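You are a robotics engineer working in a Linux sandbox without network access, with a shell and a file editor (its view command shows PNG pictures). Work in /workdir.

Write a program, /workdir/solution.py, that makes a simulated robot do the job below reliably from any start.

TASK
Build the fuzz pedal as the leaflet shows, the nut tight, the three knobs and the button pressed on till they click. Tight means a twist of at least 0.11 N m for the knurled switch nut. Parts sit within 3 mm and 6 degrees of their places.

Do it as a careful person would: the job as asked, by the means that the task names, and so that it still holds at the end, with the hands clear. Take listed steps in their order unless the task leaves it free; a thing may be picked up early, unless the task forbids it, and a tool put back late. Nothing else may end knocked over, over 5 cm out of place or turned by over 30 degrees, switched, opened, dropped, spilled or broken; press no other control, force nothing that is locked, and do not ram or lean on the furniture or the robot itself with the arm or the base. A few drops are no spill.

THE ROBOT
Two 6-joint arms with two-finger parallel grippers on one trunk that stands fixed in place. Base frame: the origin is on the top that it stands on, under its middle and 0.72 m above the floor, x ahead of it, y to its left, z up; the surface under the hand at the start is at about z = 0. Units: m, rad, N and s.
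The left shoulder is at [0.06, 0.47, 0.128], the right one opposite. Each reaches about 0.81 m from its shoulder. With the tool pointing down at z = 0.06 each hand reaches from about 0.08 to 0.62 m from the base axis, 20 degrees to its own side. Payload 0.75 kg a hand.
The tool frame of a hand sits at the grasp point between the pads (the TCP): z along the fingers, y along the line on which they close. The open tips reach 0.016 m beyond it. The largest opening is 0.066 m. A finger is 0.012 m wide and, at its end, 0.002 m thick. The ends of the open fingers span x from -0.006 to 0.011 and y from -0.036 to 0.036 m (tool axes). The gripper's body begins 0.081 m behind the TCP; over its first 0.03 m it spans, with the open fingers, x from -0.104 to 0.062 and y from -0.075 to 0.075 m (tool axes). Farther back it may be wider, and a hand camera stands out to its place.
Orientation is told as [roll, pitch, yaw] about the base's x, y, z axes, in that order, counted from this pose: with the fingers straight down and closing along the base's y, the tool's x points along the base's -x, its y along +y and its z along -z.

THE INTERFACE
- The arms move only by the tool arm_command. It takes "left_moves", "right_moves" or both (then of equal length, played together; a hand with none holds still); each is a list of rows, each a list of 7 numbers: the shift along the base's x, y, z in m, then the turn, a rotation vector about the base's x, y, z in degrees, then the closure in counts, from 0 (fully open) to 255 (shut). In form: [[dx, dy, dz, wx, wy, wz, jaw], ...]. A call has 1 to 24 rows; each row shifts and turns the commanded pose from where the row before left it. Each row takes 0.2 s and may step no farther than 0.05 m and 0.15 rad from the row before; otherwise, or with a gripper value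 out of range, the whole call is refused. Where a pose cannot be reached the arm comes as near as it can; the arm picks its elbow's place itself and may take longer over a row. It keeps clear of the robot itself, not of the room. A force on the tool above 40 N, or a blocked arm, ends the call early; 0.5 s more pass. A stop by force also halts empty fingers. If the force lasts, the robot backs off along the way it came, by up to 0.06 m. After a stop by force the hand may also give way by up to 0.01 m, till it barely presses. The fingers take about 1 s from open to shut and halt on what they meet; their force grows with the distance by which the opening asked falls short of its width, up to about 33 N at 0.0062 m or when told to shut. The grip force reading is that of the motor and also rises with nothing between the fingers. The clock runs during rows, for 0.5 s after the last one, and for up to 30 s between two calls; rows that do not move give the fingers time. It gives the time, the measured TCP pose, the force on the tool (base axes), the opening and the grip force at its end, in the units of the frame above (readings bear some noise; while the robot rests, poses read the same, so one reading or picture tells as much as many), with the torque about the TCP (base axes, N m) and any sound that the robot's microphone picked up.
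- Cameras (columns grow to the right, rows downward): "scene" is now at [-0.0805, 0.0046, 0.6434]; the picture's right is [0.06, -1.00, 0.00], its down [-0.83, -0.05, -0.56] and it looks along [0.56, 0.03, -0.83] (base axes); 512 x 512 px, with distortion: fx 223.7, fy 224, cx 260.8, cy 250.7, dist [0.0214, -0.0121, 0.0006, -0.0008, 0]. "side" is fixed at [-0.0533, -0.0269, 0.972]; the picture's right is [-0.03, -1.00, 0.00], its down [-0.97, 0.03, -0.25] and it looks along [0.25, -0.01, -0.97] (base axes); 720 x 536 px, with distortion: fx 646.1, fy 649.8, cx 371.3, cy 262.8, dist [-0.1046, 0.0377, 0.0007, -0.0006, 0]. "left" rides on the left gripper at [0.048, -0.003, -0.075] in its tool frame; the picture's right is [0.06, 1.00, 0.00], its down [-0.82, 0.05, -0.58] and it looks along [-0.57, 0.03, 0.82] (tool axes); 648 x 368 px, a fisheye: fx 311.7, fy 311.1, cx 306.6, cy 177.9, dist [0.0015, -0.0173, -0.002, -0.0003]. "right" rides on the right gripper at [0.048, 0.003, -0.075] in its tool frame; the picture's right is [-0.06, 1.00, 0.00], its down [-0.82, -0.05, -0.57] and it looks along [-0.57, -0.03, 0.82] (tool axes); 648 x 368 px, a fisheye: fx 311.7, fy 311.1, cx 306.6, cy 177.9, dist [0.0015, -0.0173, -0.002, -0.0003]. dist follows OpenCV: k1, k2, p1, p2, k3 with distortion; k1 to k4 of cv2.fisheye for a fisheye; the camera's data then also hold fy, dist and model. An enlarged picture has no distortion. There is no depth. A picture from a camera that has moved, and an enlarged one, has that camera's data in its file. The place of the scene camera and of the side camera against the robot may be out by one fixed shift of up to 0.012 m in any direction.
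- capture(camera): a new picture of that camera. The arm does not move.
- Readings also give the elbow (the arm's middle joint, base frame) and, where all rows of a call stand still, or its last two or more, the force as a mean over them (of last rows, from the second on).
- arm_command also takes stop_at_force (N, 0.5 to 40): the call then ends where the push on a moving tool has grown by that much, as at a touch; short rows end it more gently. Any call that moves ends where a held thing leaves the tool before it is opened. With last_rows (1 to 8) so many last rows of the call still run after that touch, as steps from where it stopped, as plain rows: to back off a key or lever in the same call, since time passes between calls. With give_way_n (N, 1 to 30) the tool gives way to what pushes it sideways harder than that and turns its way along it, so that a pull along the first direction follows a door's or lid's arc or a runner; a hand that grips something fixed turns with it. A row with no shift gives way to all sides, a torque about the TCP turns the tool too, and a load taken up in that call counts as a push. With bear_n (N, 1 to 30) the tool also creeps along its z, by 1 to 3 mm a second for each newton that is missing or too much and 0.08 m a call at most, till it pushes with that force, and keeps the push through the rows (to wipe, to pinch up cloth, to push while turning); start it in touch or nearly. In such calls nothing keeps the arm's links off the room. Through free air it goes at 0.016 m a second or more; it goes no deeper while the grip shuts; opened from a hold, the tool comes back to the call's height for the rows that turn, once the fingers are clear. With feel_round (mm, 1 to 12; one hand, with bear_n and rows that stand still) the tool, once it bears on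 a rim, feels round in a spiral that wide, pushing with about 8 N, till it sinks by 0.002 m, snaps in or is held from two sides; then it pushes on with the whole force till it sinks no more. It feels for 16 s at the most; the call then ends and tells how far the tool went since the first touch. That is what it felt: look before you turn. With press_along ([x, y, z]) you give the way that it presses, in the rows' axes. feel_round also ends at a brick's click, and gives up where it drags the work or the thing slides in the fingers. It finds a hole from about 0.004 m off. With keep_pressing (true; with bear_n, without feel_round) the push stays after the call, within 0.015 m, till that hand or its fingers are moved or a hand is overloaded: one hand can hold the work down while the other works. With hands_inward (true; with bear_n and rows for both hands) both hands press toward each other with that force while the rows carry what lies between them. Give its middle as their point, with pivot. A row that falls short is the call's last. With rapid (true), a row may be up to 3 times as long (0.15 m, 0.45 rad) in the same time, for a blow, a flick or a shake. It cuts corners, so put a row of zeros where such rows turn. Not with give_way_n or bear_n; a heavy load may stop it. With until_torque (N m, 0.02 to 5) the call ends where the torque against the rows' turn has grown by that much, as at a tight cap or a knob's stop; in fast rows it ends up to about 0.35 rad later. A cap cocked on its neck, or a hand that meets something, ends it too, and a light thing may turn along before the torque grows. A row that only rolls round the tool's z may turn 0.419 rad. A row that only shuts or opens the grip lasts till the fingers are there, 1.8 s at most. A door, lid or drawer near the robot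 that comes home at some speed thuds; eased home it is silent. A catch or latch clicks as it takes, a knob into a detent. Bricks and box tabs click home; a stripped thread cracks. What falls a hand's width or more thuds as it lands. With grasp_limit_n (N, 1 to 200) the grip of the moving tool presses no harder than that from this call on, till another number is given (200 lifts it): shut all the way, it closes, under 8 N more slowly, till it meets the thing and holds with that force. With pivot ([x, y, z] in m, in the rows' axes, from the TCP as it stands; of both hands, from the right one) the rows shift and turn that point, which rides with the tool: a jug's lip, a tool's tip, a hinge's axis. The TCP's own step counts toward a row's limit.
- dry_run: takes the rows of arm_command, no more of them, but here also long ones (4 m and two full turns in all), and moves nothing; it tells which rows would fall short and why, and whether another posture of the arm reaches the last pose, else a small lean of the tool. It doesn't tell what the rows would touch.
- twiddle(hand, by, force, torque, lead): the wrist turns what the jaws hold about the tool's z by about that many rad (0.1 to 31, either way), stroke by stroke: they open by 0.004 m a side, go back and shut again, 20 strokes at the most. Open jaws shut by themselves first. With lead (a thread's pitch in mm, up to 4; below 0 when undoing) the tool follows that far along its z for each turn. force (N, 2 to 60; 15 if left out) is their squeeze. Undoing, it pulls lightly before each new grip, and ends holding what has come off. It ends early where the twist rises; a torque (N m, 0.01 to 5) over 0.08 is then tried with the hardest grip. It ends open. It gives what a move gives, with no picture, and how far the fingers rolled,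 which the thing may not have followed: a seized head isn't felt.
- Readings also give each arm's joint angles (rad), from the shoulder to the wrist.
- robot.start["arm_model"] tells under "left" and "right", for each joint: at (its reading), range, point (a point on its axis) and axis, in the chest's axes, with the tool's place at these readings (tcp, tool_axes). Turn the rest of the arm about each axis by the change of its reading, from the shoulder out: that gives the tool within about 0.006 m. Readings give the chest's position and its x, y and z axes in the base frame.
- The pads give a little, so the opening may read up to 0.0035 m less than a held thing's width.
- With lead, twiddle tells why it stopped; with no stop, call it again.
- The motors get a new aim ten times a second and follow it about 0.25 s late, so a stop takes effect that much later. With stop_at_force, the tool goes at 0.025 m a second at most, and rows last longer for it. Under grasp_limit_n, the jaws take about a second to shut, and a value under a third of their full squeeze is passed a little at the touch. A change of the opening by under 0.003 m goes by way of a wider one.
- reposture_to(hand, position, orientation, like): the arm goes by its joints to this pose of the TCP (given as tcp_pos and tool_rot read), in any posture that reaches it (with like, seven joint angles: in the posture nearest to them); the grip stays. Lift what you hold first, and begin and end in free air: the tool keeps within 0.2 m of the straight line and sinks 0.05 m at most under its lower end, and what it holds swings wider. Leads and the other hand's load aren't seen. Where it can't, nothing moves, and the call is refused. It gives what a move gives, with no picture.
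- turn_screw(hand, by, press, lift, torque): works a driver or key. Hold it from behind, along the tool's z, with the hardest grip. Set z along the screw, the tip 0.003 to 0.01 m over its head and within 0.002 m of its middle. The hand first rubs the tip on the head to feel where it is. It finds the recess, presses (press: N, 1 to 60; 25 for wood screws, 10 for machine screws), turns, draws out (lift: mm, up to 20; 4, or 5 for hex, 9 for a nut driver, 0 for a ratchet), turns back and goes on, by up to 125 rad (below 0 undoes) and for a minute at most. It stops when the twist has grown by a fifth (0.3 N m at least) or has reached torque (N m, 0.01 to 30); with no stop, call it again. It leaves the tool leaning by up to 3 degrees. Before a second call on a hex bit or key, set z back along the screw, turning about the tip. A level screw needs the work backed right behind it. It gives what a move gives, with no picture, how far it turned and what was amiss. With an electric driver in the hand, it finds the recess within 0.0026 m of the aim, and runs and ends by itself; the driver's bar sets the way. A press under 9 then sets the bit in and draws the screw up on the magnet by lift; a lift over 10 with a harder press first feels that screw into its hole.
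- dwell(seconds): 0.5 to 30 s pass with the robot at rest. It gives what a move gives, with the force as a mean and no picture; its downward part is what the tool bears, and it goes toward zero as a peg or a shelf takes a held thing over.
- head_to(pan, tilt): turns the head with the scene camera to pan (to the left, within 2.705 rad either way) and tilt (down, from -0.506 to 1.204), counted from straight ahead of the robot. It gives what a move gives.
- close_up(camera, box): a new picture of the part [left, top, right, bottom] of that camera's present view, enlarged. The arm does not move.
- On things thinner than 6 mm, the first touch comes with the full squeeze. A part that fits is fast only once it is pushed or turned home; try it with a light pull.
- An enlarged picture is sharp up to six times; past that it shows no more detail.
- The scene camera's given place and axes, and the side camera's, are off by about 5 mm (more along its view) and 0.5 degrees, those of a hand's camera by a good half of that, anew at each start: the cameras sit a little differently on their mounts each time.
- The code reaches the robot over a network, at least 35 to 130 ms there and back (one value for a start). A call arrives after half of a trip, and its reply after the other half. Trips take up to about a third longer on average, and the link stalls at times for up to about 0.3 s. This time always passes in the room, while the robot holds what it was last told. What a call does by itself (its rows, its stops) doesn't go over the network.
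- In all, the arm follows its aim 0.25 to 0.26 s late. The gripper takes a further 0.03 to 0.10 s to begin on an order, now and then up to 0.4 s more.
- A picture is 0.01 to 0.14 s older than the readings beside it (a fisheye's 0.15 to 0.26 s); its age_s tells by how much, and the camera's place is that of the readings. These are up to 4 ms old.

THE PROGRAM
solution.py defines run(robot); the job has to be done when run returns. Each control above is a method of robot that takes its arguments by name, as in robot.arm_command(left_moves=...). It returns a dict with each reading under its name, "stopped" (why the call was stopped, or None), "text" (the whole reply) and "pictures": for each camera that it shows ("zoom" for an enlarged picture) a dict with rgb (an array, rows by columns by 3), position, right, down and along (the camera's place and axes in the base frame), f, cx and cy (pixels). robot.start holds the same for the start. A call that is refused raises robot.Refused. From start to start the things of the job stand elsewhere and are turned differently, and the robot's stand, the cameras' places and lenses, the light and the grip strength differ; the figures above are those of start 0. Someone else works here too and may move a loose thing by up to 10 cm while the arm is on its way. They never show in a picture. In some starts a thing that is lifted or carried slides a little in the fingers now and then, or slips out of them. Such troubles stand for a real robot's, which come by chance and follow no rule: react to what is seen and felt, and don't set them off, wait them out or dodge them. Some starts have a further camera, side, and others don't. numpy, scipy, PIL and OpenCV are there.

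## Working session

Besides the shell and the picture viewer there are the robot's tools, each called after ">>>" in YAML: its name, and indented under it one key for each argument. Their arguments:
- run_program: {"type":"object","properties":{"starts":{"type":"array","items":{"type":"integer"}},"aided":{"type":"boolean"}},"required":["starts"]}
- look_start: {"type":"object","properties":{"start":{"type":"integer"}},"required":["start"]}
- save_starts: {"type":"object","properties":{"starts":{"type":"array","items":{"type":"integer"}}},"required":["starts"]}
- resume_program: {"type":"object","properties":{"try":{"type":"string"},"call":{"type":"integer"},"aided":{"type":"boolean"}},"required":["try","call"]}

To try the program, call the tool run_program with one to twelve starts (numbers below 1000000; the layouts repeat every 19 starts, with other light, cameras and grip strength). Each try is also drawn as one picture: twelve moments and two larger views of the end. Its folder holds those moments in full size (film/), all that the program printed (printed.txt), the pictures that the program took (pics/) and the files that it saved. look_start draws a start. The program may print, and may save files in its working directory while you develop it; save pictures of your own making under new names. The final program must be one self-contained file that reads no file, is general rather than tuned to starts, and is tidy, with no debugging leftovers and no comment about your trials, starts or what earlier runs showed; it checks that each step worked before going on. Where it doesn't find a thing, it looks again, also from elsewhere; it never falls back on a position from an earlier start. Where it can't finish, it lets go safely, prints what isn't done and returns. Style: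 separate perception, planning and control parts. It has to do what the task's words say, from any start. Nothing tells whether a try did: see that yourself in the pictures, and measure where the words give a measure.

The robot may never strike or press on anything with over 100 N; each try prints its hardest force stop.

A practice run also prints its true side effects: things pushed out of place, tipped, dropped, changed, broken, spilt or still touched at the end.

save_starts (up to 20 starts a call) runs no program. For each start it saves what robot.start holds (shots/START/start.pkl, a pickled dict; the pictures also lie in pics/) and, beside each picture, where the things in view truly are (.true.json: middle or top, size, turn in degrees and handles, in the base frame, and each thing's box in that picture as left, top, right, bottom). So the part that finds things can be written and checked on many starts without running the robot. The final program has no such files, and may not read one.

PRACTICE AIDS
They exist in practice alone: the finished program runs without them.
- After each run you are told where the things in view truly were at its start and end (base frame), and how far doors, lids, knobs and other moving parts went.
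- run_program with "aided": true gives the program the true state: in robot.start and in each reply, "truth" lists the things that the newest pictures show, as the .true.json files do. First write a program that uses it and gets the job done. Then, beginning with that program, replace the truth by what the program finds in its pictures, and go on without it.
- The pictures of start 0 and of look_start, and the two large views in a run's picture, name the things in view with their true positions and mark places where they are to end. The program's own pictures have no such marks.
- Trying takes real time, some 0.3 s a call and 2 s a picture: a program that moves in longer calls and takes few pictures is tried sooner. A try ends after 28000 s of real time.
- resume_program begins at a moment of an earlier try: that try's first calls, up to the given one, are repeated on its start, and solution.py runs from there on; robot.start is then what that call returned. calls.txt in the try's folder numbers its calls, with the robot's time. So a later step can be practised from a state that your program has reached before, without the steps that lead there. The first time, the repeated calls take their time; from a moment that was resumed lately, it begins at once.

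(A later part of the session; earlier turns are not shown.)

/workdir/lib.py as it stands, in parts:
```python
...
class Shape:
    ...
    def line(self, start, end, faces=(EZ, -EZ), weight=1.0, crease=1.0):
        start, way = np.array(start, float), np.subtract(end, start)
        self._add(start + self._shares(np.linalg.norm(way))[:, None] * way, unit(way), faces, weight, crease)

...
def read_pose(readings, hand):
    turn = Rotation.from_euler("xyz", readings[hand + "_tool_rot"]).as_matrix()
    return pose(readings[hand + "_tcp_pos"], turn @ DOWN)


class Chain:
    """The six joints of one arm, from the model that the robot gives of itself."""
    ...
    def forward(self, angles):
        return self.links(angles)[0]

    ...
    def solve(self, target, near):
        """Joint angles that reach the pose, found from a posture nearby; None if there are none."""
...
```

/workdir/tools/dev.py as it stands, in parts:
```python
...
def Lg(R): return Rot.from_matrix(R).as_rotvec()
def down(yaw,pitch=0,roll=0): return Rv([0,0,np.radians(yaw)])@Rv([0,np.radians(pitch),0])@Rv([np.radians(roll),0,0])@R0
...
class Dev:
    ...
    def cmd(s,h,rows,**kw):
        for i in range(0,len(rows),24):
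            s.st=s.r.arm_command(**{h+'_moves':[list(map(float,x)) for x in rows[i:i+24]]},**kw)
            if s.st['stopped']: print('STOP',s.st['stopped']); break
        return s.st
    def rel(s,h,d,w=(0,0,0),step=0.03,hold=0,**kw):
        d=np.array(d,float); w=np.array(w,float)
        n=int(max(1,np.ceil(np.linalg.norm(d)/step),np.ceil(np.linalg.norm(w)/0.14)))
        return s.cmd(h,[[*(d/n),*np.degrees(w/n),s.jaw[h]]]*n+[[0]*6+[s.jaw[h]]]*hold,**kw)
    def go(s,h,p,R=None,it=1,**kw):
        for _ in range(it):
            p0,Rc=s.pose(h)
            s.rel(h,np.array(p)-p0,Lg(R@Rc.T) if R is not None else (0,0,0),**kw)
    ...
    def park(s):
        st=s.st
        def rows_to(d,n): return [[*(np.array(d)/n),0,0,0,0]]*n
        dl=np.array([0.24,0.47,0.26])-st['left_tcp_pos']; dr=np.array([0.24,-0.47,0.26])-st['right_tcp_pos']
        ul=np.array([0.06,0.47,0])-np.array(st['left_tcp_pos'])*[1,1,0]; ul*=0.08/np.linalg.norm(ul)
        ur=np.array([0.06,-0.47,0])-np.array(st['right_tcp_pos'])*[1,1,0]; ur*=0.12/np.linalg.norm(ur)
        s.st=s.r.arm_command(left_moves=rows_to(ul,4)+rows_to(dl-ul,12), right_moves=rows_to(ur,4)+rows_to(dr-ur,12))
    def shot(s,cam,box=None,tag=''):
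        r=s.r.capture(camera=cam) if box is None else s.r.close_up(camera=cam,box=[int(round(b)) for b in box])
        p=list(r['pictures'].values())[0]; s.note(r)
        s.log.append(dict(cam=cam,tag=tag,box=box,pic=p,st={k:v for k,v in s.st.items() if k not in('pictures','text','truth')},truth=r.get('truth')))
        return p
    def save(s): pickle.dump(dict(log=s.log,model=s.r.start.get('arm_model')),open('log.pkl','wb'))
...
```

```bash
cd /workdir && cat tools/dev.py tools/viz.py tools/mont.py; cat solution.py
```

```text
"""Throw-away helpers for exploration runs."""
import numpy as np, pickle, cv2, time
from scipy.spatial.transform import Rotation as Rot
R0=np.diag([-1.,1,-1])
def rpy(r): return Rot.from_euler('xyz',r).as_matrix()@R0
def Rv(v): return Rot.from_rotvec(v).as_matrix()
def Lg(R): return Rot.from_matrix(R).as_rotvec()
def down(yaw,pitch=0,roll=0): return Rv([0,0,np.radians(yaw)])@Rv([0,np.radians(pitch),0])@Rv([np.radians(roll),0,0])@R0
def project(c,P):
    P=np.atleast_2d(P); X=(P-c['position'])@np.array([c['right'],c['down'],c['along']]).T
    fy=c.get('fy',c['f']); m=c.get('model')
    if m=='fisheye':
        r=np.hypot(X[:,0],X[:,1]); th=np.arctan2(r,X[:,2]); k=c['dist']
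        s=th*(1+k[0]*th**2+k[1]*th**4+k[2]*th**6+k[3]*th**8)/np.maximum(r,1e-9)
        return np.c_[c['f']*X[:,0]*s+c['cx'],fy*X[:,1]*s+c['cy']]
    x,y=X[:,0]/X[:,2],X[:,1]/X[:,2]
    if m=='radial':
        k=c['dist']; r2=x*x+y*y; d=1+k[0]*r2+k[1]*r2*r2+k[4]*r2**3
        x,y=x*d+2*k[2]*x*y+k[3]*(r2+2*x*x),y*d+k[2]*(r2+2*y*y)+2*k[3]*x*y
    return np.c_[c['f']*x+c['cx'],fy*y+c['cy']]
class Dev:
    def __init__(s,robot):
        s.r=robot; s.st=robot.start; s.jaw={'left':0,'right':0}; s.log=[]; s.truth={}; s.note(robot.start)
    def note(s,r):
        for t in r.get('truth') or []:
            if isinstance(t,dict): s.truth[t['name']]=t
    def pose(s,h): return np.array(s.st[h+'_tcp_pos']),rpy(s.st[h+'_tool_rot'])
    def cmd(s,h,rows,**kw):
        for i in range(0,len(rows),24):
            s.st=s.r.arm_command(**{h+'_moves':[list(map(float,x)) for x in rows[i:i+24]]},**kw)
            if s.st['stopped']: print('STOP',s.st['stopped']); break
        return s.st
    def rel(s,h,d,w=(0,0,0),step=0.03,hold=0,**kw):
        d=np.array(d,float); w=np.array(w,float)
        n=int(max(1,np.ceil(np.linalg.norm(d)/step),np.ceil(np.linalg.norm(w)/0.14)))
        return s.cmd(h,[[*(d/n),*np.degrees(w/n),s.jaw[h]]]*n+[[0]*6+[s.jaw[h]]]*hold,**kw)
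    def go(s,h,p,R=None,it=1,**kw):
        for _ in range(it):
            p0,Rc=s.pose(h)
            s.rel(h,np.array(p)-p0,Lg(R@Rc.T) if R is not None else (0,0,0),**kw)
    def grip(s,h,j,**kw):
        s.jaw[h]=j; return s.cmd(h,[[0]*6+[j]],**kw)
    def park(s):
        st=s.st
        def rows_to(d,n): return [[*(np.array(d)/n),0,0,0,0]]*n
        dl=np.array([0.24,0.47,0.26])-st['left_tcp_pos']; dr=np.array([0.24,-0.47,0.26])-st['right_tcp_pos']
        ul=np.array([0.06,0.47,0])-np.array(st['left_tcp_pos'])*[1,1,0]; ul*=0.08/np.linalg.norm(ul)
        ur=np.array([0.06,-0.47,0])-np.array(st['right_tcp_pos'])*[1,1,0]; ur*=0.12/np.linalg.norm(ur)
        s.st=s.r.arm_command(left_moves=rows_to(ul,4)+rows_to(dl-ul,12), right_moves=rows_to(ur,4)+rows_to(dr-ur,12))
    def shot(s,cam,box=None,tag=''):
        r=s.r.capture(camera=cam) if box is None else s.r.close_up(camera=cam,box=[int(round(b)) for b in box])
        p=list(r['pictures'].values())[0]; s.note(r)
        s.log.append(dict(cam=cam,tag=tag,box=box,pic=p,st={k:v for k,v in s.st.items() if k not in('pictures','text','truth')},truth=r.get('truth')))
        return p
    def save(s): pickle.dump(dict(log=s.log,model=s.r.start.get('arm_model')),open('log.pkl','wb'))
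    def show(s,h,tag=''):
        st=s.st; print(tag,st['t'],st[h+'_tcp_pos'],st[h+'_tool_rot'],'F',st[h+'_force'],'T',st[h+'_torque'],'w',st[h+'_gripper_width'],st[h+'_finger_force'],st['stopped'])
    def zoom_at(s,h,P,half,tag=''):
        """Zoom of a hand camera centred on world point P, half = half width in px of the raw picture."""
        if not hasattr(s,'mount'):
            s.mount={}
            for k in('left','right'):
                c=s.r.start['pictures'][k]; p=np.array(s.r.start[k+'_tcp_pos']); R=rpy(s.r.start[k+'_tool_rot'])
                s.mount[k]=(c,R.T@(c['position']-p),[R.T@c[a] for a in('right','down','along')])
        c,o,ax=s.mount[h]; p,R=s.pose(h); c=dict(c,position=p+R@o,right=R@ax[0],down=R@ax[1],along=R@ax[2])
        u,v=project(c,np.array(P))[0]
        hv=min(half,v,367-v) 
        return s.shot(h,[max(u-half,0),v-hv,min(u+half,647),v+hv],tag)
    def view(s,h,P,yaw,dist,half,tag,pitch=0,lift=0.0):
        """Put the camera so that P lies a little above the finger tips in the picture."""
        R=down(yaw,pitch); dirn=np.array([-0.30,0,0.954]); p=np.array(P)-R@(np.array([0.048,0,-0.075])+dirn*dist)
        p0,R1=s.pose(h); s.go(h,[p0[0],p0[1],max(p0[2],p[2],0.10)]); s.go(h,[p[0],p[1],max(p[2],0.10)],R); s.go(h,p,R,hold=3); s.rel(h,[0,0,0],hold=2)
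        s.show(h,tag); return s.zoom_at(h,P,half,tag)
import sys; sys.path.insert(0,'/workdir'); sys.path.insert(0,'/workdir/tools')
from lib import *
def overlay(view,items,blockers=(),gam=0.65,size=None,text=None):
    im=(255*(view.rgb[...,::-1]/255.)**gam).astype(np.uint8).copy()
    s=1 if size is None else size/im.shape[1]
    if size: im=cv2.resize(im,None,fx=s,fy=s,interpolation=cv2.INTER_AREA if s<1 else cv2.INTER_CUBIC)
    for shape,seen in items:
        px,n,w,_=visible_edges(view,shape,seen,blockers)
        if len(px)==0: continue
        o,st=edge_peaks(view,0,px,n,4); g=match_edges(o,st,np.zeros(len(px)),1.3)[2]
        for p,q in zip((px+0.5)*s-0.5,g):
            cv2.circle(im,(int(round(p[0]*16)),int(round(p[1]*16))),14,(0,255,0) if q>0.4 else (0,0,255),-1,cv2.LINE_AA,4)
    if text: cv2.putText(im,text,(3,14),0,0.45,(0,255,255),1)
    return im
def sheet(ims,cols,out):
    h=max(i.shape[0] for i in ims); w=max(i.shape[1] for i in ims); rows=(len(ims)+cols-1)//cols
    M=np.zeros((rows*h,cols*w,3),np.uint8)
    for k,i in enumerate(ims): M[(k//cols)*h:(k//cols)*h+i.shape[0],(k%cols)*w:(k%cols)*w+i.shape[1]]=i
    cv2.imwrite(out,M)
import sys, cv2, numpy as np
def mont(files,out,cols=2,scale=1.0,label=True):
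    ims=[cv2.imread(f) for f in files]
    ims=[cv2.resize(i,None,fx=scale,fy=scale,interpolation=cv2.INTER_AREA if scale<1 else cv2.INTER_CUBIC) for i in ims]
    h=max(i.shape[0] for i in ims); w=max(i.shape[1] for i in ims)
    rows=(len(ims)+cols-1)//cols
    M=np.zeros((rows*h,cols*w,3),np.uint8)
    for k,i in enumerate(ims):
        y,x=(k//cols)*h,(k%cols)*w
        M[y:y+i.shape[0],x:x+i.shape[1]]=i
        if label: cv2.putText(M,'/'.join(files[k].split('/')[-1:]),(x+3,y+14),0,0.45,(0,255,255),1)
    cv2.imwrite(out,M)
if __name__=='__main__':
    mont(sys.argv[4:],sys.argv[1],int(sys.argv[2]),float(sys.argv[3]))
import sys; sys.path.insert(0,'/workdir/tools'); sys.path.insert(0,'/workdir')
from dev import *
import lib
def run(robot):
    d=Dev(robot); d.park(); rng=np.random.default_rng(0); steps=[]
    for h,g in (('right',-1),('left',1)):
        ch=lib.Chain(robot.start,h)
        d.go(h,[0.25,0.03,0.10],down(0)); d.shot(h); 
        for k in range(14):
            P=np.array(d.truth['pedal base']['centre'])
            R=down(-g*rng.uniform(-20,120),rng.uniform(-25,20),rng.uniform(-12,12)); p=P-R@(np.array([0.048,0,-0.075])+np.array([-0.33,0,0.944])*rng.uniform(0.15,0.2))
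            d.go(h,p,R,hold=3); d.zoom_at(h,P,130,'pose')
        P=np.array(d.truth['pedal base']['centre'])
        d.go(h,P+[0,0,0.075],down(-g*45),hold=3)
        q=ch.solve(lib.read_pose(d.st,h),np.array(d.st[h+'_joint angles'])[ch.used]); cmd=ch.forward(q)
        if h=='right':
          for j in range(6):
            a=(0.004,0.004,0.004,0.008,0.008,0.008)[j]
            for k,sg in enumerate([1]*5+[-1]*10+[1]*5):
                q=q.copy(); q[j]+=a*sg; T=ch.forward(q)
                d.rel(h,T[:3,3]-cmd[:3,3],Lg(T[:3,:3]@cmd[:3,:3].T)); cmd=T
                steps.append((j,q,{k:v for k,v in d.st.items() if k!='pictures'}))
                if k%2==0 and k in(4,6,8,14,16,18): d.zoom_at(h,P,130,f'j{j}')
        d.go(h,[0.24,0.25*g,0.15],down(0)); d.go(h,[0.24,0.45*g,0.2],down(0))
    d.save(); pickle.dump(steps,open('steps.pkl','wb')); pickle.dump({k:v for k,v in robot.start.items() if k!='pictures'},open('start.pkl','wb'))
```

```bash
cd /workdir && cat src/00_head.py src/10_geometry.py src/20_shape.py; cat build.sh; cat tools/fing.py tools/an2.py
```

```text
"""Assemble the fuzz pedal: battery, circuit board, shell, washer, nut, three knobs, button.

The file has four parts: geometry helpers, perception (part models, edge fitting, the search of
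the table, the estimate of where everything truly is), planning (kinematics, clearance, choice
of grasps) and control (arm servo, picking, fitting, the job itself).
Poses are 4x4 matrices; lengths are in metres unless a name or docstring says millimetres.
"""
import itertools
from dataclasses import dataclass, field

import cv2
import numpy as np
from scipy.linalg import block_diag
from scipy.spatial import ConvexHull
from scipy.spatial.transform import Rotation

MM = 1e-3
DEG = np.pi / 180
EX, EY, EZ = np.eye(3)
HANDS = ("left", "right")


# ======================================================================================
# Geometry
# ======================================================================================

def rot(vector):
    return cv2.Rodrigues(np.asarray(vector, float))[0]


def rotvec(matrix):
    return Rotation.from_matrix(matrix).as_rotvec()


def pose(position=(0, 0, 0), rotation=np.eye(3)):
    out = np.eye(4)
    out[:3, :3], out[:3, 3] = rotation, position
    return out


def inverse(frame):
    return pose(-frame[:3, :3].T @ frame[:3, 3], frame[:3, :3].T)


def apply(frame, points):
    return np.asarray(points, float) @ frame[:3, :3].T + frame[:3, 3]


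def nudged(frame, step):
    """The frame shifted by step[:3] and turned by step[3:], both in its own axes."""
    return frame @ pose(step[:3], rot(step[3:]))


def offset(frame, other):
    """The step that `nudged` needs to bring `frame` to `other`."""
    between = inverse(frame) @ other
    return np.r_[between[:3, 3], rotvec(between[:3, :3])]


def shifted(frame, shift):
    """The frame moved along the outer axes."""
    return pose(frame[:3, 3] + shift, frame[:3, :3])


def blend(first, second, share):
    turn = rotvec(second[:3, :3] @ first[:3, :3].T)
    return pose(first[:3, 3] + share * (second[:3, 3] - first[:3, 3]), rot(share * turn) @ first[:3, :3])


def skew(v):
    return np.array([[0, -v[2], v[1]], [v[2], 0, -v[0]], [-v[1], v[0], 0]])


def unit(vector):
    vector = np.asarray(vector, float)
    return vector / np.maximum(np.linalg.norm(vector, axis=-1, keepdims=True), 1e-12)


def wrap(angle):
    return (angle + np.pi) % (2 * np.pi) - np.pi


def yaw_of(frame):
    return np.arctan2(frame[1, 0] - frame[0, 1], frame[0, 0] + frame[1, 1])


def tilt_of(frame):
    return np.arccos(np.clip(frame[2, 2], -1, 1))


def spread(shift, turn):
    """Covariance of a step with these standard deviations (a number or three for each)."""
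    return np.diag(np.r_[np.broadcast_to(shift, 3), np.broadcast_to(turn, 3)] ** 2)


def carried_over(between):
    """Matrix that turns a small step of a frame into the step of `frame @ between`."""
    back = between[:3, :3].T
    return np.block([[back, -back @ skew(between[:3, 3])], [np.zeros((3, 3)), back]])


# ======================================================================================
# Perception: models of the parts
# ======================================================================================

class Shape:
    """Edges and solids of a part, given in millimetres in the part's own frame.

    An edge between two faces counts fully where it is an outline, and by its `crease` factor
    where both faces are in sight, since faces of one colour may differ little.
    """

    def __init__(self, spacing):
        self.spacing = spacing
        self.samples = np.zeros((0, 14))    # point, tangent, two face normals, weight, crease factor
        self.hulls, self.cones, self.outlined, self.extent = [], [], [], []

    def _add(self, points, tangents, faces, weight, crease):
        if weight > 0:
            vectors = [np.broadcast_to(v, points.shape) for v in (points * MM, tangents, *faces)]
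            self.samples = np.vstack([self.samples, np.c_[np.hstack(vectors), np.tile((weight, crease), (len(points), 1))]])

    def _shares(self, length):
        count = max(2, int(round(length / self.spacing)))
        return (np.arange(count) + 0.5) / count

    def line(self, start, end, faces=(EZ, -EZ), weight=1.0, crease=1.0):
        start, way = np.array(start, float), np.subtract(end, start)
        self._add(start + self._shares(np.linalg.norm(way))[:, None] * way, unit(way), faces, weight, crease)

    def rectangle(self, x, y, z, weight=1.0, crease=1.0, face=None):
        """A printed rectangle or, with `face`, the rim of a box's top or bottom."""
        corners = [(x[0], y[0], z), (x[1], y[0], z), (x[1], y[1], z), (x[0], y[1], z)]
        for k, side in enumerate((-EX, -EY, EX, EY)):
            self.line(corners[k], corners[k - 1], (EZ, EZ) if face is None else (face, side), weight, crease)

    def ring(self, x, y, z, radius, weight=1.0, crease=1.0, face=None, slope=0.0):
        """A printed ring or a hole or, with `face`, the rim of a round solid."""
        angles = 2 * np.pi * self._shares(max(2 * np.pi * radius, 12 * self.spacing))
        out = np.c_[np.cos(angles), np.sin(angles), 0 * angles]
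        faces = (EZ, EZ) if face is None else (face, out - slope * EZ)
        self._add((x, y, z) + radius * out, np.cross(EZ, out), faces, weight, crease)

    def hull(self, corners):
        """A convex solid that hides things but adds no edges."""
        corners = np.array(corners, float) * MM
        self.hulls.append(np.unique(ConvexHull(corners).equations.round(7), axis=0))
        self.extent += list(corners)

    def box(self, x, y, z, top=1.0, side=1.0, foot=1.0, crease=0.4):
        self.hull(list(itertools.product(x, y, z)))
        self.rectangle(x, y, z[1], top, crease, EZ)
        self.rectangle(x, y, z[0], foot, crease, -EZ)
        for i, j in itertools.product((0, 1), repeat=2):
            self.line((x[i], y[j], z[0]), (x[i], y[j], z[1]), ((2 * i - 1) * EX, (2 * j - 1) * EY), side, crease)

    def cone(self, x, y, z, radius, top=1.0, side=1.0, foot=1.0, crease=0.4):
        """An upright cylinder or, with two radii, the stump of a cone."""
        radius = np.broadcast_to(radius, 2)
        solid = np.array([x, y, z[0], z[1], radius[0], radius[1]]) * MM
        slope = (radius[1] - radius[0]) / (z[1] - z[0])
        self.cones.append(solid)
        self.extent += [np.array([x + sign * max(radius), y + sign * max(radius), h]) * MM for sign, h in zip((-1, 1), z)]
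        self.ring(x, y, z[0], radius[0], foot, crease, -EZ, slope)
        self.ring(x, y, z[1], radius[1], top, crease, EZ, slope)
        if side > 0:
            self.outlined.append((solid, self._shares(z[1] - z[0]), side))

    def edges(self, eye):
        """Points, tangents and weights of all edges, with the round solids' outlines for this eye."""
        sight = eye - self.samples[:, :3]
        facing = sum((sight * self.samples[:, k:k + 3]).sum(1) > 0 for k in (6, 9))
        weights = [self.samples[:, 12] * np.where(facing == 2, self.samples[:, 13], facing)]
        points, tangents = [self.samples[:, :3]], [self.samples[:, 3:6]]
        for (x, y, z0, z1, r0, r1), shares, weight in self.outlined:
            slope, away = (r1 - r0) / (z1 - z0), np.hypot(eye[0] - x, eye[1] - y)
            cosine = (r0 + slope * (eye[2] - z0)) / max(away, 1e-9)
            if abs(cosine) < 0.95:
                for sign in (-1, 1):
                    angle = np.arctan2(eye[1] - y, eye[0] - x) + sign * np.arccos(cosine)
                    out = np.array([np.cos(angle), np.sin(angle), 0])
                    way = (r1 - r0) * out + (z1 - z0) * EZ
                    points.append(np.array([x, y, z0]) + r0 * out + shares[:, None] * way)
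                    tangents.append(np.tile(unit(way), (len(shares), 1)))
                    weights.append(np.full(len(shares), weight))
        return np.vstack(points), np.vstack(tangents), np.concatenate(weights)

    def hides(self, points, eye, margin):
        """Which points the solids, grown by the margin, hide from the eye."""
        rays = eye - points
        rays = np.where(np.abs(rays) < 1e-9, 1e-9, rays)
        hidden = np.zeros(len(points), bool)
        for planes in self.hulls:
            rate = rays @ planes[:, :3].T
            crossing = (margin - planes[:, 3] - points @ planes[:, :3].T) / np.where(rate == 0, 1e-12, rate)
            hidden |= np.where(rate < 0, crossing, 0).max(1) < np.where(rate >= 0, crossing, 1).min(1).clip(max=1)
        flat = (rays[:, :2] ** 2).sum(1)
        for x, y, z0, z1, r0, r1 in self.cones:
            near, far = (z0 - margin - points[:, 2]) / rays[:, 2], (z1 + margin - points[:, 2]) / rays[:, 2]
            enter, leave = np.maximum(np.minimum(near, far), 0), np.minimum(np.maximum(near, far), 1)
            start = points[:, :2] - (x, y)
            closest = np.clip(-(start * rays[:, :2]).sum(1) / flat, enter, leave)
            for at in (closest, enter, leave):
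                radius = r0 + (r1 - r0) * (points[:, 2] + at * rays[:, 2] - z0) / (z1 - z0) + margin
                hidden |= (enter < leave) & (np.linalg.norm(start + at[:, None] * rays[:, :2], axis=1) < radius)
        return hidden

    def bounds(self):
        return np.min(self.extent, 0), np.max(self.extent, 0)

    def corners(self):
        return np.array(list(itertools.product(*zip(*self.bounds()))))

    def middle(self):
        return np.mean(self.bounds(), 0)


#!/bin/bash
cd /workdir; cat src/*.py > lib.py; python3 -c "import lib" && if [ "$1" = s ]; then cp lib.py solution.py; fi
from viz import *
from dev import rpy
import pickle
from types import SimpleNamespace as NS
L=pickle.load(open('/workdir/runs/006_start7/log.pkl','rb'))['log'][:8]
def make(p,w):
    p=NS(**p); s=Shape(1.0)
    for g in(-1,1):
        y=lambda t,d:g*(w/2+p.y0+t+p.ys*d)
        D=30
        a0,a1=(p.x1,y(0,0),16),(p.x1+p.a*D,y(0,D),16-D)
        b0,b1=(-p.x1,y(0,0),16),(-p.x1-p.b*D,y(0,D),16-D)
        o0,o1=(p.x1,y(p.t,0),16),(p.x1+p.a*D,y(p.t+p.c*D,D),16-D)
        s.line(a0,b0,weight=3); s.line(b0,b1); s.line(o0,o1); s.line(a0,o0,weight=3)
        s.extent+= [np.array(a0)*MM,np.array(b1)*MM]
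    return s
P=dict(x1=5,a=.335,b=.34,t=1.5,c=.3,y0=0,ys=0); free=['x1','b','t','c','ys']
V=[]
for e in L:
    h=e['cam']; T=pose(e['st'][h+'_tcp_pos'],rpy(e['st'][h+'_tool_rot'])); v=View(e['pic']); V.append((h,v,e['st'][h+'_gripper_width']*1000,inverse(v.frame)@T))
prior={h:[x[3] for x in V if x[0]==h][0] for h in HANDS}; seen={}
for h in HANDS:
    _,v,w,s0=[x for x in V if x[0]==h][0]; sh=make(P,w)
    c=max([slide(v,sh,shifted(s0,[0,0,dz]),40,1) for dz in np.arange(-8,9,2)*MM],key=lambda a:a[0]); seen[h]=pose(c[1][:3,3],s0[:3,:3])
for level in (3,3,2,2,2,1,1,1,0,0,0,0):
    n=len(free); H=np.zeros((n+12,n+12)); g=np.zeros(n+12); H[:n,:n]+=np.eye(n)*1e-1
    for j,h in enumerate(HANDS):
        S=np.linalg.inv(spread(.01,.002)); sl=slice(n+6*j,n+6*j+6); H[sl,sl]+=S*30; g[sl]-=30*S@offset(prior[h],seen[h])
    for h,v,w,_ in V:
        if h=='left' and w<60 and level>1: continue
        sh=make(P,w); eye=inverse(seen[h])[:3,3]; allpx=v.project(apply(seen[h],sh.edges(eye)[0])); px,nr,wt,J=visible_edges(v,sh,seen[h],())
        idx=[np.argmin(((allpx-p)**2).sum(1)) for p in px]; A=np.zeros((len(px),n+12))
        for k,key in enumerate(free):
            p2=make(dict(P,**{key:P[key]+1e-6}),w).edges(eye)[0]; A[:,k]=((v.project(apply(seen[h],p2))-allpx)[idx]*nr).sum(1)/1e-6
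        j=HANDS.index(h); A[:,n+6*j:n+6*j+6]=J
        o,st=edge_peaks(v,level,px,nr,9); t,sure,_=match_edges(o,st,np.zeros(len(px)),2.2*2**level); W=wt*sure/4**level
        H+=A.T@(A*W[:,None]); g+=A.T@(W*t)
    d=np.linalg.solve(H,g)
    for k,key in enumerate(free): P[key]+=d[k]
    for j,h in enumerate(HANDS): seen[h]=nudged(seen[h],d[n+6*j:n+6*j+6])
print({k:round(float(x),3) for k,x in P.items()})
for h in HANDS: print(h,inverse(seen[h])[:3,3].round(4),(offset(prior[h],seen[h])[3:]/DEG).round(2))
sheet([overlay(v,[(make(P,w),seen[h])],size=500)[120:380] for h,v,w,_ in V[:3]+V[4:7]],3,'/workdir/v/a.png')
from viz import *
import pickle
from scipy.optimize import least_squares
np.set_printoptions(linewidth=200,suppress=True)
out,CH=pickle.load(open('/workdir/v/an1.pkl','rb'))
for h in HANDS:
    O=[o for o in out if o['h']==h and o['fit'].score>0.55]; ch=CH[h]
    for o in O:
        T=read_pose(o['st'],h); q=ch.solve(T,o['q']); o['q2']=q if q is not None and abs(q-o['q']).max()<.003 else o['q']
    X0=inverse(read_pose(O[0]['st'],h))@O[0]['cam']; W0=O[0]['W']
    def grav(q):
        T,p,a=ch.links(q); masses=[(0.5*(p[1]+p[2]),1.2,1),(0.5*(p[2]+p[4]),1.0,2),(p[5],0.4,4),(apply(T,[0,0,-.11]),0.7,5)]
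        return np.array([sum(a[j]@np.cross(c-p[j],[0,0,-9.81*m]) for c,m,l in masses if l>=j) for j in range(6)])
    G=np.array([grav(o['q2']) for o in O])
    for mode in ('offs','offs+compl','offs+compl+geom'):
        def res(x,full=False):
            r=[]; 
            W=W0@pose([x[0],x[1],0],rot(EZ*x[2])); X=nudged(X0,x[3:9])
            for o,g in zip(O,G):
                q=o['q2']+x[9:15]+(x[15:21]*g if 'compl' in mode else 0)
                T=ch.forward(q)
                if 'geom' in mode: T=pose(x[21:24],rot(x[24:27]))@T
                e=offset(T@X@inverse(X0),W@inverse(o['fit'].seen)@inverse(X0)); r.append(e)
            r=np.array(r)
            if full: return r
            return np.r_[(r/[.0005,.0005,.0005,.003,.003,.003]).ravel(),x[:3]/[.0005,.0005,.006],x[3:9]/[.003,.003,.003,.005,.005,.005],x[9:15]/.04,x[15:21]/[.01,.01,.01,.05,.05,.05],x[21:24]/.003,x[24:27]/.005]
        x=least_squares(res,np.zeros(27)).x; r=res(x,True)
        print(h,mode,'rms',(r.std(0)*1000).round(2),'mount',(x[3:9]*1000).round(1),'offs',(x[9:15]*1000).round(1),'compl',(x[15:21]*1000).round(1),(x[21:]*1000).round(1))
    for o,e in zip(O,r):
        if h=='right': print(o['tag'],(e*1000).round(1),o['q2'].round(3),np.array(o['st'][h+'_force']))
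```

View /workdir/start0/pics/000_scene.png

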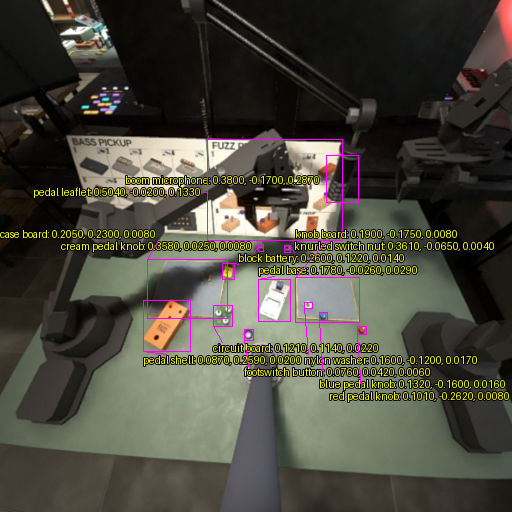

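```bash
cd /workdir && ls v | head -100; ls runs/003_start1/pics runs/002_start0/pics; python3 -c "
import json
t=json.load(open('shots/0/pics/000_scene.true.json'))
for x in (t if isinstance(t,list) else t.items()): print(x)
"; ls shots/0 shots/0/pics
```

```text
a.png
an1.pkl
b.png
c.png
calib0.pkl
params.pkl
runs/002_start0/pics:
000_left.json
000_left.png
000_right.json
000_right.png
000_scene.json
000_scene.png
000_side.json
000_side.png
002_scene.json
002_scene.png
003_side.json
003_side.png
005_zoom.json
005_zoom.png
006_zoom.json
006_zoom.png
007_zoom.json
007_zoom.png
008_zoom.json
008_zoom.png
009_zoom.json
009_zoom.png
010_zoom.json
010_zoom.png
011_zoom.json
011_zoom.png
012_zoom.json
012_zoom.png
013_zoom.json
013_zoom.png
014_zoom.json
014_zoom.png
015_zoom.json
015_zoom.png
016_zoom.json
016_zoom.png
017_zoom.json
017_zoom.png

runs/003_start1/pics:
000_left.json
000_left.png
000_right.json
000_right.png
000_scene.json
000_scene.png
000_side.json
000_side.png
004_scene.json
004_scene.png
005_zoom.json
005_zoom.png
006_zoom.json
006_zoom.png
007_zoom.json
007_zoom.png
008_zoom.json
008_zoom.png
('time_s', 0.0)
('things', [{'name': 'pedal base', 'centre': [0.178, -0.026, 0.029], 'size': [0.058, 0.112, 0.058], 'yaw': 69.0, 'tilt': 0, 'foot_top_z': [0.0, 0.058], 'box': [258, 279, 290, 321]}, {'name': 'block battery', 'centre': [0.26, 0.122, 0.014], 'size': [0.048, 0.026, 0.017], 'yaw': -4.0, 'tilt': 23, 'foot_top_z': [0.0, 0.027], 'box': [222, 263, 234, 279]}, {'name': 'circuit board', 'centre': [0.121, 0.114, 0.022], 'size': [0.049, 0.044, 0.034], 'yaw': 174.0, 'tilt': 14, 'foot_top_z': [0.0, 0.043], 'box': [213, 305, 232, 326]}, {'name': 'pedal shell', 'centre': [0.087, 0.259, 0.02], 'size': [0.058, 0.112, 0.029], 'yaw': -113.0, 'tilt': 5, 'foot_top_z': [0.0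, 0.04], 'box': [143, 300, 190, 351]}, {'name': 'nylon washer', 'centre': [0.16, -0.12, 0.017], 'size': [0.021, 0.02, 0.002], 'yaw': -90.0, 'tilt': 0, 'foot_top_z': [0.016, 0.019], 'box': [304, 302, 312, 308]}, {'name': 'knurled switch nut', 'centre': [0.361, -0.065, 0.004], 'size': [0.021, 0.02, 0.008], 'yaw': 97.0, 'tilt': 0, 'foot_top_z': [0.0, 0.008], 'box': [284, 245, 290, 252]}, {'name': 'footswitch button', 'centre': [0.076, 0.042, 0.006], 'size': [0.024, 0.024, 0.012], 'yaw': 155.0, 'tilt': 0, 'foot_top_z': [0.0, 0.012], 'box': [244, 329, 253, 340]}, {'name': 'blue pedal knob', 'centre': [0.132, -0.16, 0.016], 'size': [0.017, 0.017, 0.016], 'yaw': 103.0, 'tilt': 0, 'foot_top_z': [0.008, 0.024], 'box': [319, 312, 327, 320]}, {'name': 'red pedal knob', 'centre': [0.101, -0.262, 0.008], 'size': [0.017, 0.017, 0.016], 'yaw': -121.0, 'tilt': 0, 'foot_top_z': [0.0, 0.016], 'box': [357, 326, 366, 334]}, {'name': 'cream pedal knob', 'centre': [0.358, 0.025, 0.008], 'size': [0.017, 0.017, 0.016], 'yaw': -82.0, 'tilt': 0, 'foot_top_z': [0.0, 0.016], 'box': [258, 244, 263, 251]}, {'name': 'boom microphone', 'centre': [0.38, -0.17, 0.287], 'size': [0.046, 0.046, 0.125], 'yaw': 90.0, 'tilt': 180, 'foot_top_z': [0.225, 0.35], 'box': [326, 155, 358, 202]}, {'name': 'pedal leaflet', 'centre': [0.504, -0.02, 0.133], 'size': [0.42, 0.193, 0.265], 'yaw': -90.0, 'tilt': 0, 'foot_top_z': [0.0, 0.265], 'box': [207, 139, 342, 240]}, {'name': 'knob board', 'centre': [0.19, -0.175, 0.008], 'size': [0.17, 0.13, 0.016], 'yaw': -90.0, 'tilt': 0, 'foot_top_z': [0.0, 0.016], 'box': [295, 277, 359, 322]}, {'name': 'case board', 'centre': [0.205, 0.23, 0.008], 'size': [0.2, 0.18, 0.016], 'yaw': -90.0, 'tilt': 0, 'foot_top_z': [0.0, 0.016], 'box': [147, 259, 227, 318]}])
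shots/0:
pics
start.pkl

shots/0/pics:
000_left.json
000_left.png
000_left.true.json
000_right.json
000_right.png
000_right.true.json
000_scene.json
000_scene.png
000_scene.true.json
000_side.json
000_side.png
000_side.true.json
```

```bash
cd /workdir && python3 tools/mont.py v/a.png 2 1.0 runs/003_start1/pics/005_zoom.png runs/003_start1/pics/006_zoom.png runs/003_start1/pics/007_zoom.png runs/003_start1/pics/008_zoom.png
```

```text
(no output)
```

View /workdir/v/a.png

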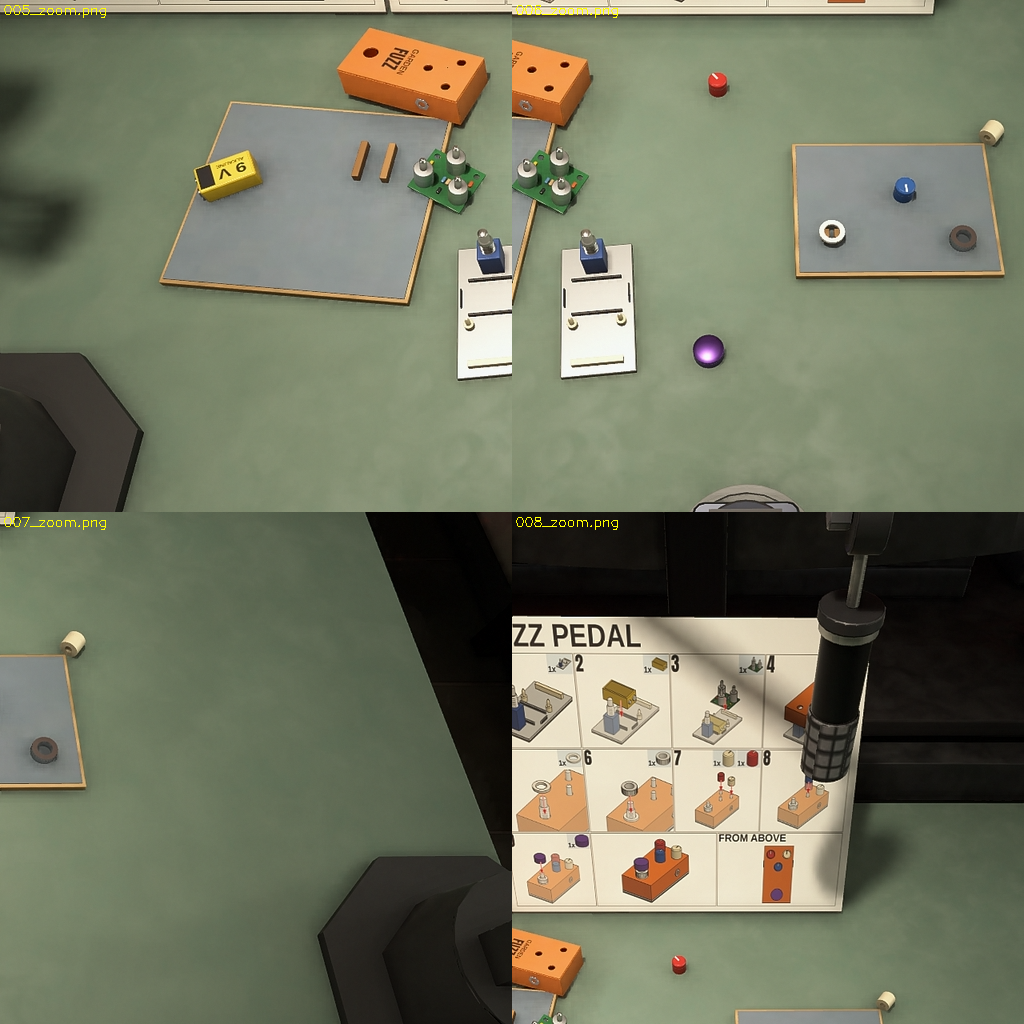

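```bash
cd /workdir && cat > solution.py <<'EOF'
import sys, os; sys.path.insert(0,'/workdir/tools'); sys.path.insert(0,'/workdir')
from dev import *
import lib
def run(robot):
    S=int(os.getcwd().split('start')[-1])
    d=Dev(robot); d.park(); d.st=robot.head_to(pan=0.0,tilt=1.1)
    c=d.shot('scene',tag='whole'); f=c['f']
    for u,v,hf in ((-.48,-.01,.3),(0,-.01,.3),(.48,-.01,.3),(0,-.5,.6)):
        d.shot('scene',[c['cx']+f*(u-hf),max(0,c['cy']+f*(v-hf)),c['cx']+f*(u+hf),c['cy']+f*(v+hf)],'tile')
    for h in ('left','right'): d.shot(h,[150,20,460,330],'fingers')
    d.save(); pickle.dump({k:v for k,v in robot.start.items()},open('start.pkl','wb'))
    if S not in (19,20): return
    steps=[]
    for h,g in (('left',1),) if S==19 else (('right',-1),):
        ch=lib.Chain(robot.start,h)
        d.go(h,[0.22,0.02*g,0.12],down(-g*45),hold=3)
        q=ch.solve(lib.read_pose(d.st,h),np.array(d.st[h+'_joint angles'])[ch.used]); cmd=ch.forward(q)
        for j in range(6):
            a=(0.003,0.004,0.005,0.005,0.005,0.005)[j]
            for k,sg in enumerate([1]*8+[-1]*14+[1]*6+[0]*2):
                q=q.copy(); q[j]+=a*sg; T=ch.forward(q)
                d.rel(h,T[:3,3]-cmd[:3,3],Lg(T[:3,:3]@cmd[:3,:3].T)); cmd=T
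                steps.append((h,j,q,{k:v for k,v in d.st.items() if k!='pictures'}))
    pickle.dump(steps,open('steps.pkl','wb'))
EOF
python3 - <<'EOF'
import pickle,numpy as np
s=pickle.load(open('/workdir/shots/0/start.pkl','rb'))
for h in ('left','right'):
    for k,v in s['arm_model'][h].items(): print(h,k,v)
EOF
```

```text
left at [1.12085, 0.74648, 0.0, 0.47124, 0.0, 1.94133, 1.11561]
left range [[-3.05433, 3.05433], [-1.81514, 1.22173], [0.0, 0.0], [0.03491, 3.10669], [-3.05433, 3.05433], [-1.8326, 2.19911], [-3.05433, 3.05433]]
left point [[0.06, 0.47, -0.048], [0.06, 0.47, 0.0], [0.06, 0.47, 0.0], [0.1676, 0.2472, 0.1798], [0.2492, 0.0782, 0.249], [0.29, -0.0063, 0.2835], [0.2892, -0.0047, 0.1788]]
left axis [[0.0, 0.0, -1.0], [0.9005, 0.4348, 0.0], [0.0, 0.0, 0.0], [0.9005, 0.4348, 0.0], [-0.408, 0.845, -0.3457], [0.9005, 0.4348, 0.0], [0.0077, -0.0158, 0.9998]]
left slides [False, False, False, False, False, False, False]
left tcp [0.2886, -0.0032, 0.0838]
left tool_axes [[-1.0, 0.0045, 0.0069], [0.0046, 0.9999, 0.0158], [-0.0069, 0.0158, -0.9999]]
right at [0.63111, -0.20403, 0.0, 1.49365, 0.0, 1.86576, 0.62919]
right range [[-3.05433, 3.05433], [-1.81514, 1.22173], [0.0, 0.0], [0.03491, 3.10669], [-3.05433, 3.05433], [-1.8326, 2.19911], [-3.05433, 3.05433]]
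right point [[0.06, -0.47, -0.048], [0.06, -0.47, 0.0], [0.06, -0.47, 0.0], [0.058, -0.4714, 0.3059], [0.2132, -0.3581, 0.3614], [0.2907, -0.3014, 0.3891], [0.2895, -0.3022, 0.2844]]
right axis [[0.0, 0.0, 1.0], [-0.5901, 0.8073, 0.0], [0.0, 0.0, 0.0], [-0.5901, 0.8073, 0.0], [0.7756, 0.5669, 0.2774], [-0.5901, 0.8073, 0.0], [-0.0112, -0.0082, -0.9999]]
right slides [False, False, False, False, False, False, False]
right tcp [0.2886, -0.303, 0.1894]
right tool_axes [[-0.9999, -0.0012, 0.0104], [-0.0013, 1.0, -0.0081], [-0.0104, -0.0082, -0.9999]]
```

>>> run_program:
  starts: [19,20]
  aided: true

```text
start 19: the program ran to its end; ended at 152 s after 190 calls; force stops 0; side effects: none; picture: runs/008_start19/film.png
truly, at the start (base frame, m): pedal base middle [0.178, -0.026, 0.029], turned 70.0 degrees; block battery middle [0.26, 0.122, 0.014], turned -4.0 degrees; circuit board middle [0.121, 0.114, 0.022], turned 174.0 degrees; pedal shell middle [0.087, 0.259, 0.02], turned -113.0 degrees; nylon washer middle [0.16, -0.12, 0.017], turned -90.0 degrees; knurled switch nut middle [0.361, -0.065, 0.004], turned 97.0 degrees; footswitch button middle [0.076, 0.042, 0.006], turned 155.0 degrees; blue pedal knob middle [0.132, -0.16, 0.016], turned 103.0 degrees; red pedal knob middle [0.102, -0.262, 0.008], turned -121.0 degrees; cream pedal knob middle [0.358, 0.025, 0.008], turned -82.0 degrees; boom microphone middle [0.38, -0.17, 0.287], turned 90.0 degrees; pedal leaflet middle [0.504, -0.02, 0.133], turned -90.0 degrees; knob board middle [0.19, -0.175, 0.008], turned -90.0 degrees; case board middle [0.205, 0.23, 0.008], turned -90.0 degrees
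truly, at the end (base frame, m): pedal base middle [0.178, -0.026, 0.029], turned 70.0 degrees; block battery middle [0.26, 0.122, 0.014], turned -4.0 degrees; circuit board middle [0.121, 0.114, 0.022], turned 174.0 degrees; pedal shell middle [0.087, 0.259, 0.02], turned -113.0 degrees; nylon washer middle [0.16, -0.12, 0.017], turned -90.0 degrees; knurled switch nut middle [0.361, -0.065, 0.004], turned 97.0 degrees; footswitch button middle [0.076, 0.042, 0.006], turned 155.0 degrees; blue pedal knob middle [0.132, -0.16, 0.016], turned 103.0 degrees; red pedal knob middle [0.102, -0.262, 0.008], turned -121.0 degrees; cream pedal knob middle [0.358, 0.025, 0.008], turned -82.0 degrees; knob board middle [0.19, -0.175, 0.008], turned -90.0 degrees; case board middle [0.205, 0.23, 0.008], turned -90.0 degrees; pedal leaflet middle [0.504, -0.02, 0.133], turned -90.0 degrees; boom microphone middle [0.38, -0.17, 0.287], turned 90.0 degrees

start 20: the program ran to its end; ended at 146 s after 190 calls; force stops 0; side effects: none; picture: runs/008_start20/film.png
truly, at the start (base frame, m): pedal base middle [0.199, 0.118, 0.029], turned 95.0 degrees; block battery middle [0.315, 0.347, 0.017], turned 115.0 degrees; circuit board middle [0.316, 0.164, 0.023], turned 64.0 degrees; pedal shell middle [0.42, 0.205, 0.018], turned 162.0 degrees; nylon washer middle [0.26, -0.07, 0.017], turned -90.0 degrees; knurled switch nut middle [0.256, -0.178, 0.012], turned -106.0 degrees; footswitch button middle [0.161, 0.029, 0.006], turned -105.0 degrees; blue pedal knob middle [0.301, -0.133, 0.016], turned 93.0 degrees; red pedal knob middle [0.42, 0.026, 0.008], turned -52.0 degrees; cream pedal knob middle [0.366, -0.217, 0.008], turned -128.0 degrees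; boom microphone middle [0.48, -0.12, 0.287], turned 90.0 degrees; knob board middle [0.29, -0.125, 0.008], turned -90.0 degrees; case board middle [0.302, 0.277, 0.008], turned -96.0 degrees; pickup leaflet middle [0.604, 0.455, 0.133], turned -90.0 degrees; pedal leaflet middle [0.604, 0.03, 0.133], turned -90.0 degrees
truly, at the end (base frame, m): pedal base middle [0.199, 0.118, 0.029], turned 95.0 degrees; block battery middle [0.315, 0.347, 0.017], turned 115.0 degrees; circuit board middle [0.316, 0.164, 0.023], turned 64.0 degrees; pedal shell middle [0.42, 0.205, 0.018], turned 162.0 degrees; nylon washer middle [0.26, -0.07, 0.017], turned -90.0 degrees; knurled switch nut middle [0.256, -0.178, 0.012], turned -106.0 degrees; footswitch button middle [0.161, 0.029, 0.006], turned -105.0 degrees; blue pedal knob middle [0.301, -0.133, 0.016], turned 93.0 degrees; red pedal knob middle [0.42, 0.026, 0.008], turned -52.0 degrees; cream pedal knob middle [0.366, -0.217, 0.008], turned -128.0 degrees; knob board middle [0.29, -0.125, 0.008], turned -90.0 degrees; case board middle [0.302, 0.277, 0.008], turned -96.0 degrees; boom microphone middle [0.48, -0.12, 0.287], turned 90.0 degrees; pedal leaflet middle [0.604, 0.03, 0.133], turned -90.0 degrees; pickup leaflet middle [0.604, 0.455, 0.133], turned -90.0 degrees
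```

```bash
cd /workdir && cat > tools/an3.py <<'EOF'
from viz import *
import pickle
np.set_printoptions(linewidth=220,suppress=True)
for run in ('008_start19','008_start20'):
    st=pickle.load(open(f'/workdir/runs/{run}/start.pkl','rb')); S=pickle.load(open(f'/workdir/runs/{run}/steps.pkl','rb'))
    h=S[0][0]; ch=Chain(st,h)
    Q=np.array([ch.solve(read_pose(s[3],h),s[2]) for s in S]); C=np.array([s[2] for s in S]); J=np.array([np.array(s[3][h+'_joint angles'])[ch.used] for s in S])
    print(run,h,C[0].round(2),'ik-read',((Q-J).mean(0)*1000).round(1),((Q-J).std(0)*1000).round(2))
    for j in range(6):
        m=np.array([s[1]==j for s in S])
        print(j,'lag',((C-Q)[m,j]*1000).round().astype(int))
        print('   others drift',((Q[m][-1]-Q[m][0])*1000).round(1), 'F',np.array([s[3][h+'_force'] for s in S])[m][[7,21]].ravel(),'T',np.array([s[3][h+'_torque'] for s in S])[m][[7,21]].ravel())
EOF
cd tools && python3 an3.py
```

```text
008_start19 left [ 1.24  0.44  1.33 -0.01  1.38  0.45] ik-read [-0.4  0.6  0.1  0.1 -0.5 -0.2] [0.64 0.89 0.96 0.89 1.09 0.98]
0 lag [ 3  3  4  3  2  1  1  3  0 -3 -5 -3 -3 -5 -4 -4 -3 -5 -4 -6 -6 -5 -2  1  1  2  0  1  1  0]
   others drift [  0.1   9.3 -11.9  -5.1   8.4   1. ] F [-3.9 12.8 -3.  -2.1  5.2 -1.5] T [-0.4  -0.01  0.   -0.37 -0.03  0.04]
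1 lag [ -6  -4  -1  -2   0   0   4  -3  -9 -12 -17 -21 -25 -28 -30 -31 -28 -32 -29 -28 -32 -32 -26 -22 -18 -14 -11  -6  -6  -6]
   others drift [ 0.7 -3.6  3.5  0.5 -5.7  0.6] F [ -3.4  12.5  -2.5   3.3 -10.1  -2.7] T [-0.29 -0.08  0.01  0.05  0.16 -0.03]
2 lag [16 15 14 20 16 16 18 14 10  8 10  5 11  7  9  7  5  9 13 13 11  9 14  8 13 18 17 17 16 16]
   others drift [ 0.7  1.  -4.7 -0.9  4.1 -0.2] F [ 1.  -5.1  3.  -2.4  7.4 -1.3] T [ 0.33  0.06 -0.04  0.35  0.07  0.02]
3 lag [ 7  9 11  3  5  7  9  9  2 -1  1 -4  0 -6 -1  3 -2  0 -5 -2 -7 -2  3  4 11  7  7  8  6  6]
   others drift [-0.3  2.9  0.  -3.7 -1.2 -1.6] F [-0.2 -0.8  1.6  0.5 -0.6  1.4] T [ 0.03 -0.14  0.    0.21  0.24  0.  ]
4 lag [ -4  -8  -3  -4   1  -3  -5  -1  -6  -6 -11 -11 -16  -6  -9 -15 -18 -16 -18  -9 -14 -17 -12  -5   0  -3  -5   1   1  -2]
   others drift [ 0.1  1.7  5.4  4.5 -7.   0.3] F [ 1.5 -4.2  2.  -2.   5.5 -0.1] T [-0.06 -0.15 -0.03  0.2   0.08  0.04]
5 lag [ 8  6 11  8  8  8  8  8  3  4 -1 -1 -1  0  0  2 -3 -1 -2  0  1  0  5  3  8  5  5  9 10 10]
   others drift [ 0.4 -1.9 -1.  -2.4  7.2 -7.2] F [ 0.  -0.8  0.2  0.5 -1.5  0.7] T [ 0.3   0.15 -0.02  0.33  0.11  0.01]
008_start20 right [ 1.23  0.44  1.33 -0.    1.38  0.45] ik-read [-0.2 -0.5  0.6  0.1 -0.4  0. ] [0.49 0.77 1.15 0.78 1.13 0.87]
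0 lag [ 3  4  4  3  3  5  4  3  0 -3 -1 -2 -3 -3 -2 -2 -2 -3 -2 -3 -3 -3  0  3  4  2  2  3  3  3]
   others drift [-3.3  7.4 -3.8 -0.  -3.6 -3.2] F [-4.  -9.9 -0.8 -0.9  0.7  2.1] T [ 0.07  0.1   0.01 -0.2   0.16 -0.01]
1 lag [ -4  -2   0   0  -3  -1  -1   0  -4  -8 -13 -18 -20 -25 -27 -31 -35 -31 -36 -32 -29 -31 -27 -23 -18 -14 -10  -6  -6  -6]
   others drift [ 0.7 -2.  -3.2  1.   2.5 -3.4] F [-1.3 -2.9  2.7  2.6  7.3 -5. ] T [-0.23 -0.07  0.02  0.27 -0.01 -0.03]
2 lag [13 11 14 10  7 11  7 10  6  3  2  7  5  4  2  2  5  3  5  4  7  7 14 14 18 16 12 15 14 16]
   others drift [-0.9  4.2 -7.2  3.2  0.4 -0.5] F [ 1.   5.   2.9 -3.4 -9.9 -2.3] T [-0.03  0.02 -0.04 -0.11  0.01  0.02]
3 lag [ 3  8  2  7  1  6  5  6 -1 -6 -3 -8 -1 -6 -3 -9 -5  1 -3 -8 -5 -2  3  4  4  4  3  4  4  4]
   others drift [ 1.2  0.7  7.5 -6.2  2.5 -1.7] F [2.5 6.6 2.8 0.9 1.6 1.9] T [-0.28 -0.04  0.03  0.01  0.06 -0.01]
4 lag [ 3  4  2  5  9  2  8  0 -5 -9 -6 -6 -9 -4 -6 -3  1 -4 -2 -3  0 -3 10  3  7 10 -1  1  0  0]
   others drift [-0.5  1.   0.3  5.5 -1.7 -1.6] F [-3.4 -9.2 -2.4  1.7  3.3  2.4] T [ 0.25  0.05 -0.05 -0.3   0.03  0.03]
5 lag [ 5 10 10  6 11  9  7 12  7  2  4 -1 -2  2  2  3 -1  2  2 -2 -3  4  9  9  7  9  5 10 10  9]
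   others drift [ 0.4  1.  -1.6 -1.  -1.2 -9.4] F [-0.9 -4.6 -0.9  1.1  2.3 -0.2] T [ 0.29  0.01 -0.01  0.25 -0.04 -0.02]
```

```bash
cd /workdir && cat >> tools/an3.py <<'EOF'
    im=np.full((6*150,1300,3),255,np.uint8)
    for j in range(6):
        for A,col in ((C,(200,120,0)),(Q,(0,0,220)),(J,(0,160,0))):
            y=(A[:,j]-C[0,j])*1000
            cv2.polylines(im,[np.c_[np.arange(len(y))*7+20,j*150+75-y*1.6].astype(np.int32)],False,col,1,cv2.LINE_AA)
        cv2.line(im,(0,j*150),(1300,j*150),(0,0,0))
    cv2.imwrite(f'/workdir/v/{run[-2:]}.png',im)
EOF
cd tools && python3 an3.py >/dev/null; head -20 ../runs/008_start19/calls.txt | cut -c1-200
```

```text
1 3.8 s arm_command
2 4.9 s head_to
3 5.0 s capture
4 5.1 s close_up
5 5.2 s close_up
6 5.3 s close_up
7 5.3 s close_up
8 5.4 s close_up
9 5.5 s close_up
10 10.0 s arm_command
11 10.8 s arm_command
12 11.5 s arm_command
13 12.3 s arm_command
14 13.1 s arm_command
15 13.9 s arm_command
16 14.7 s arm_command
17 15.5 s arm_command
18 16.3 s arm_command
19 17.0 s arm_command
20 17.8 s arm_command
```

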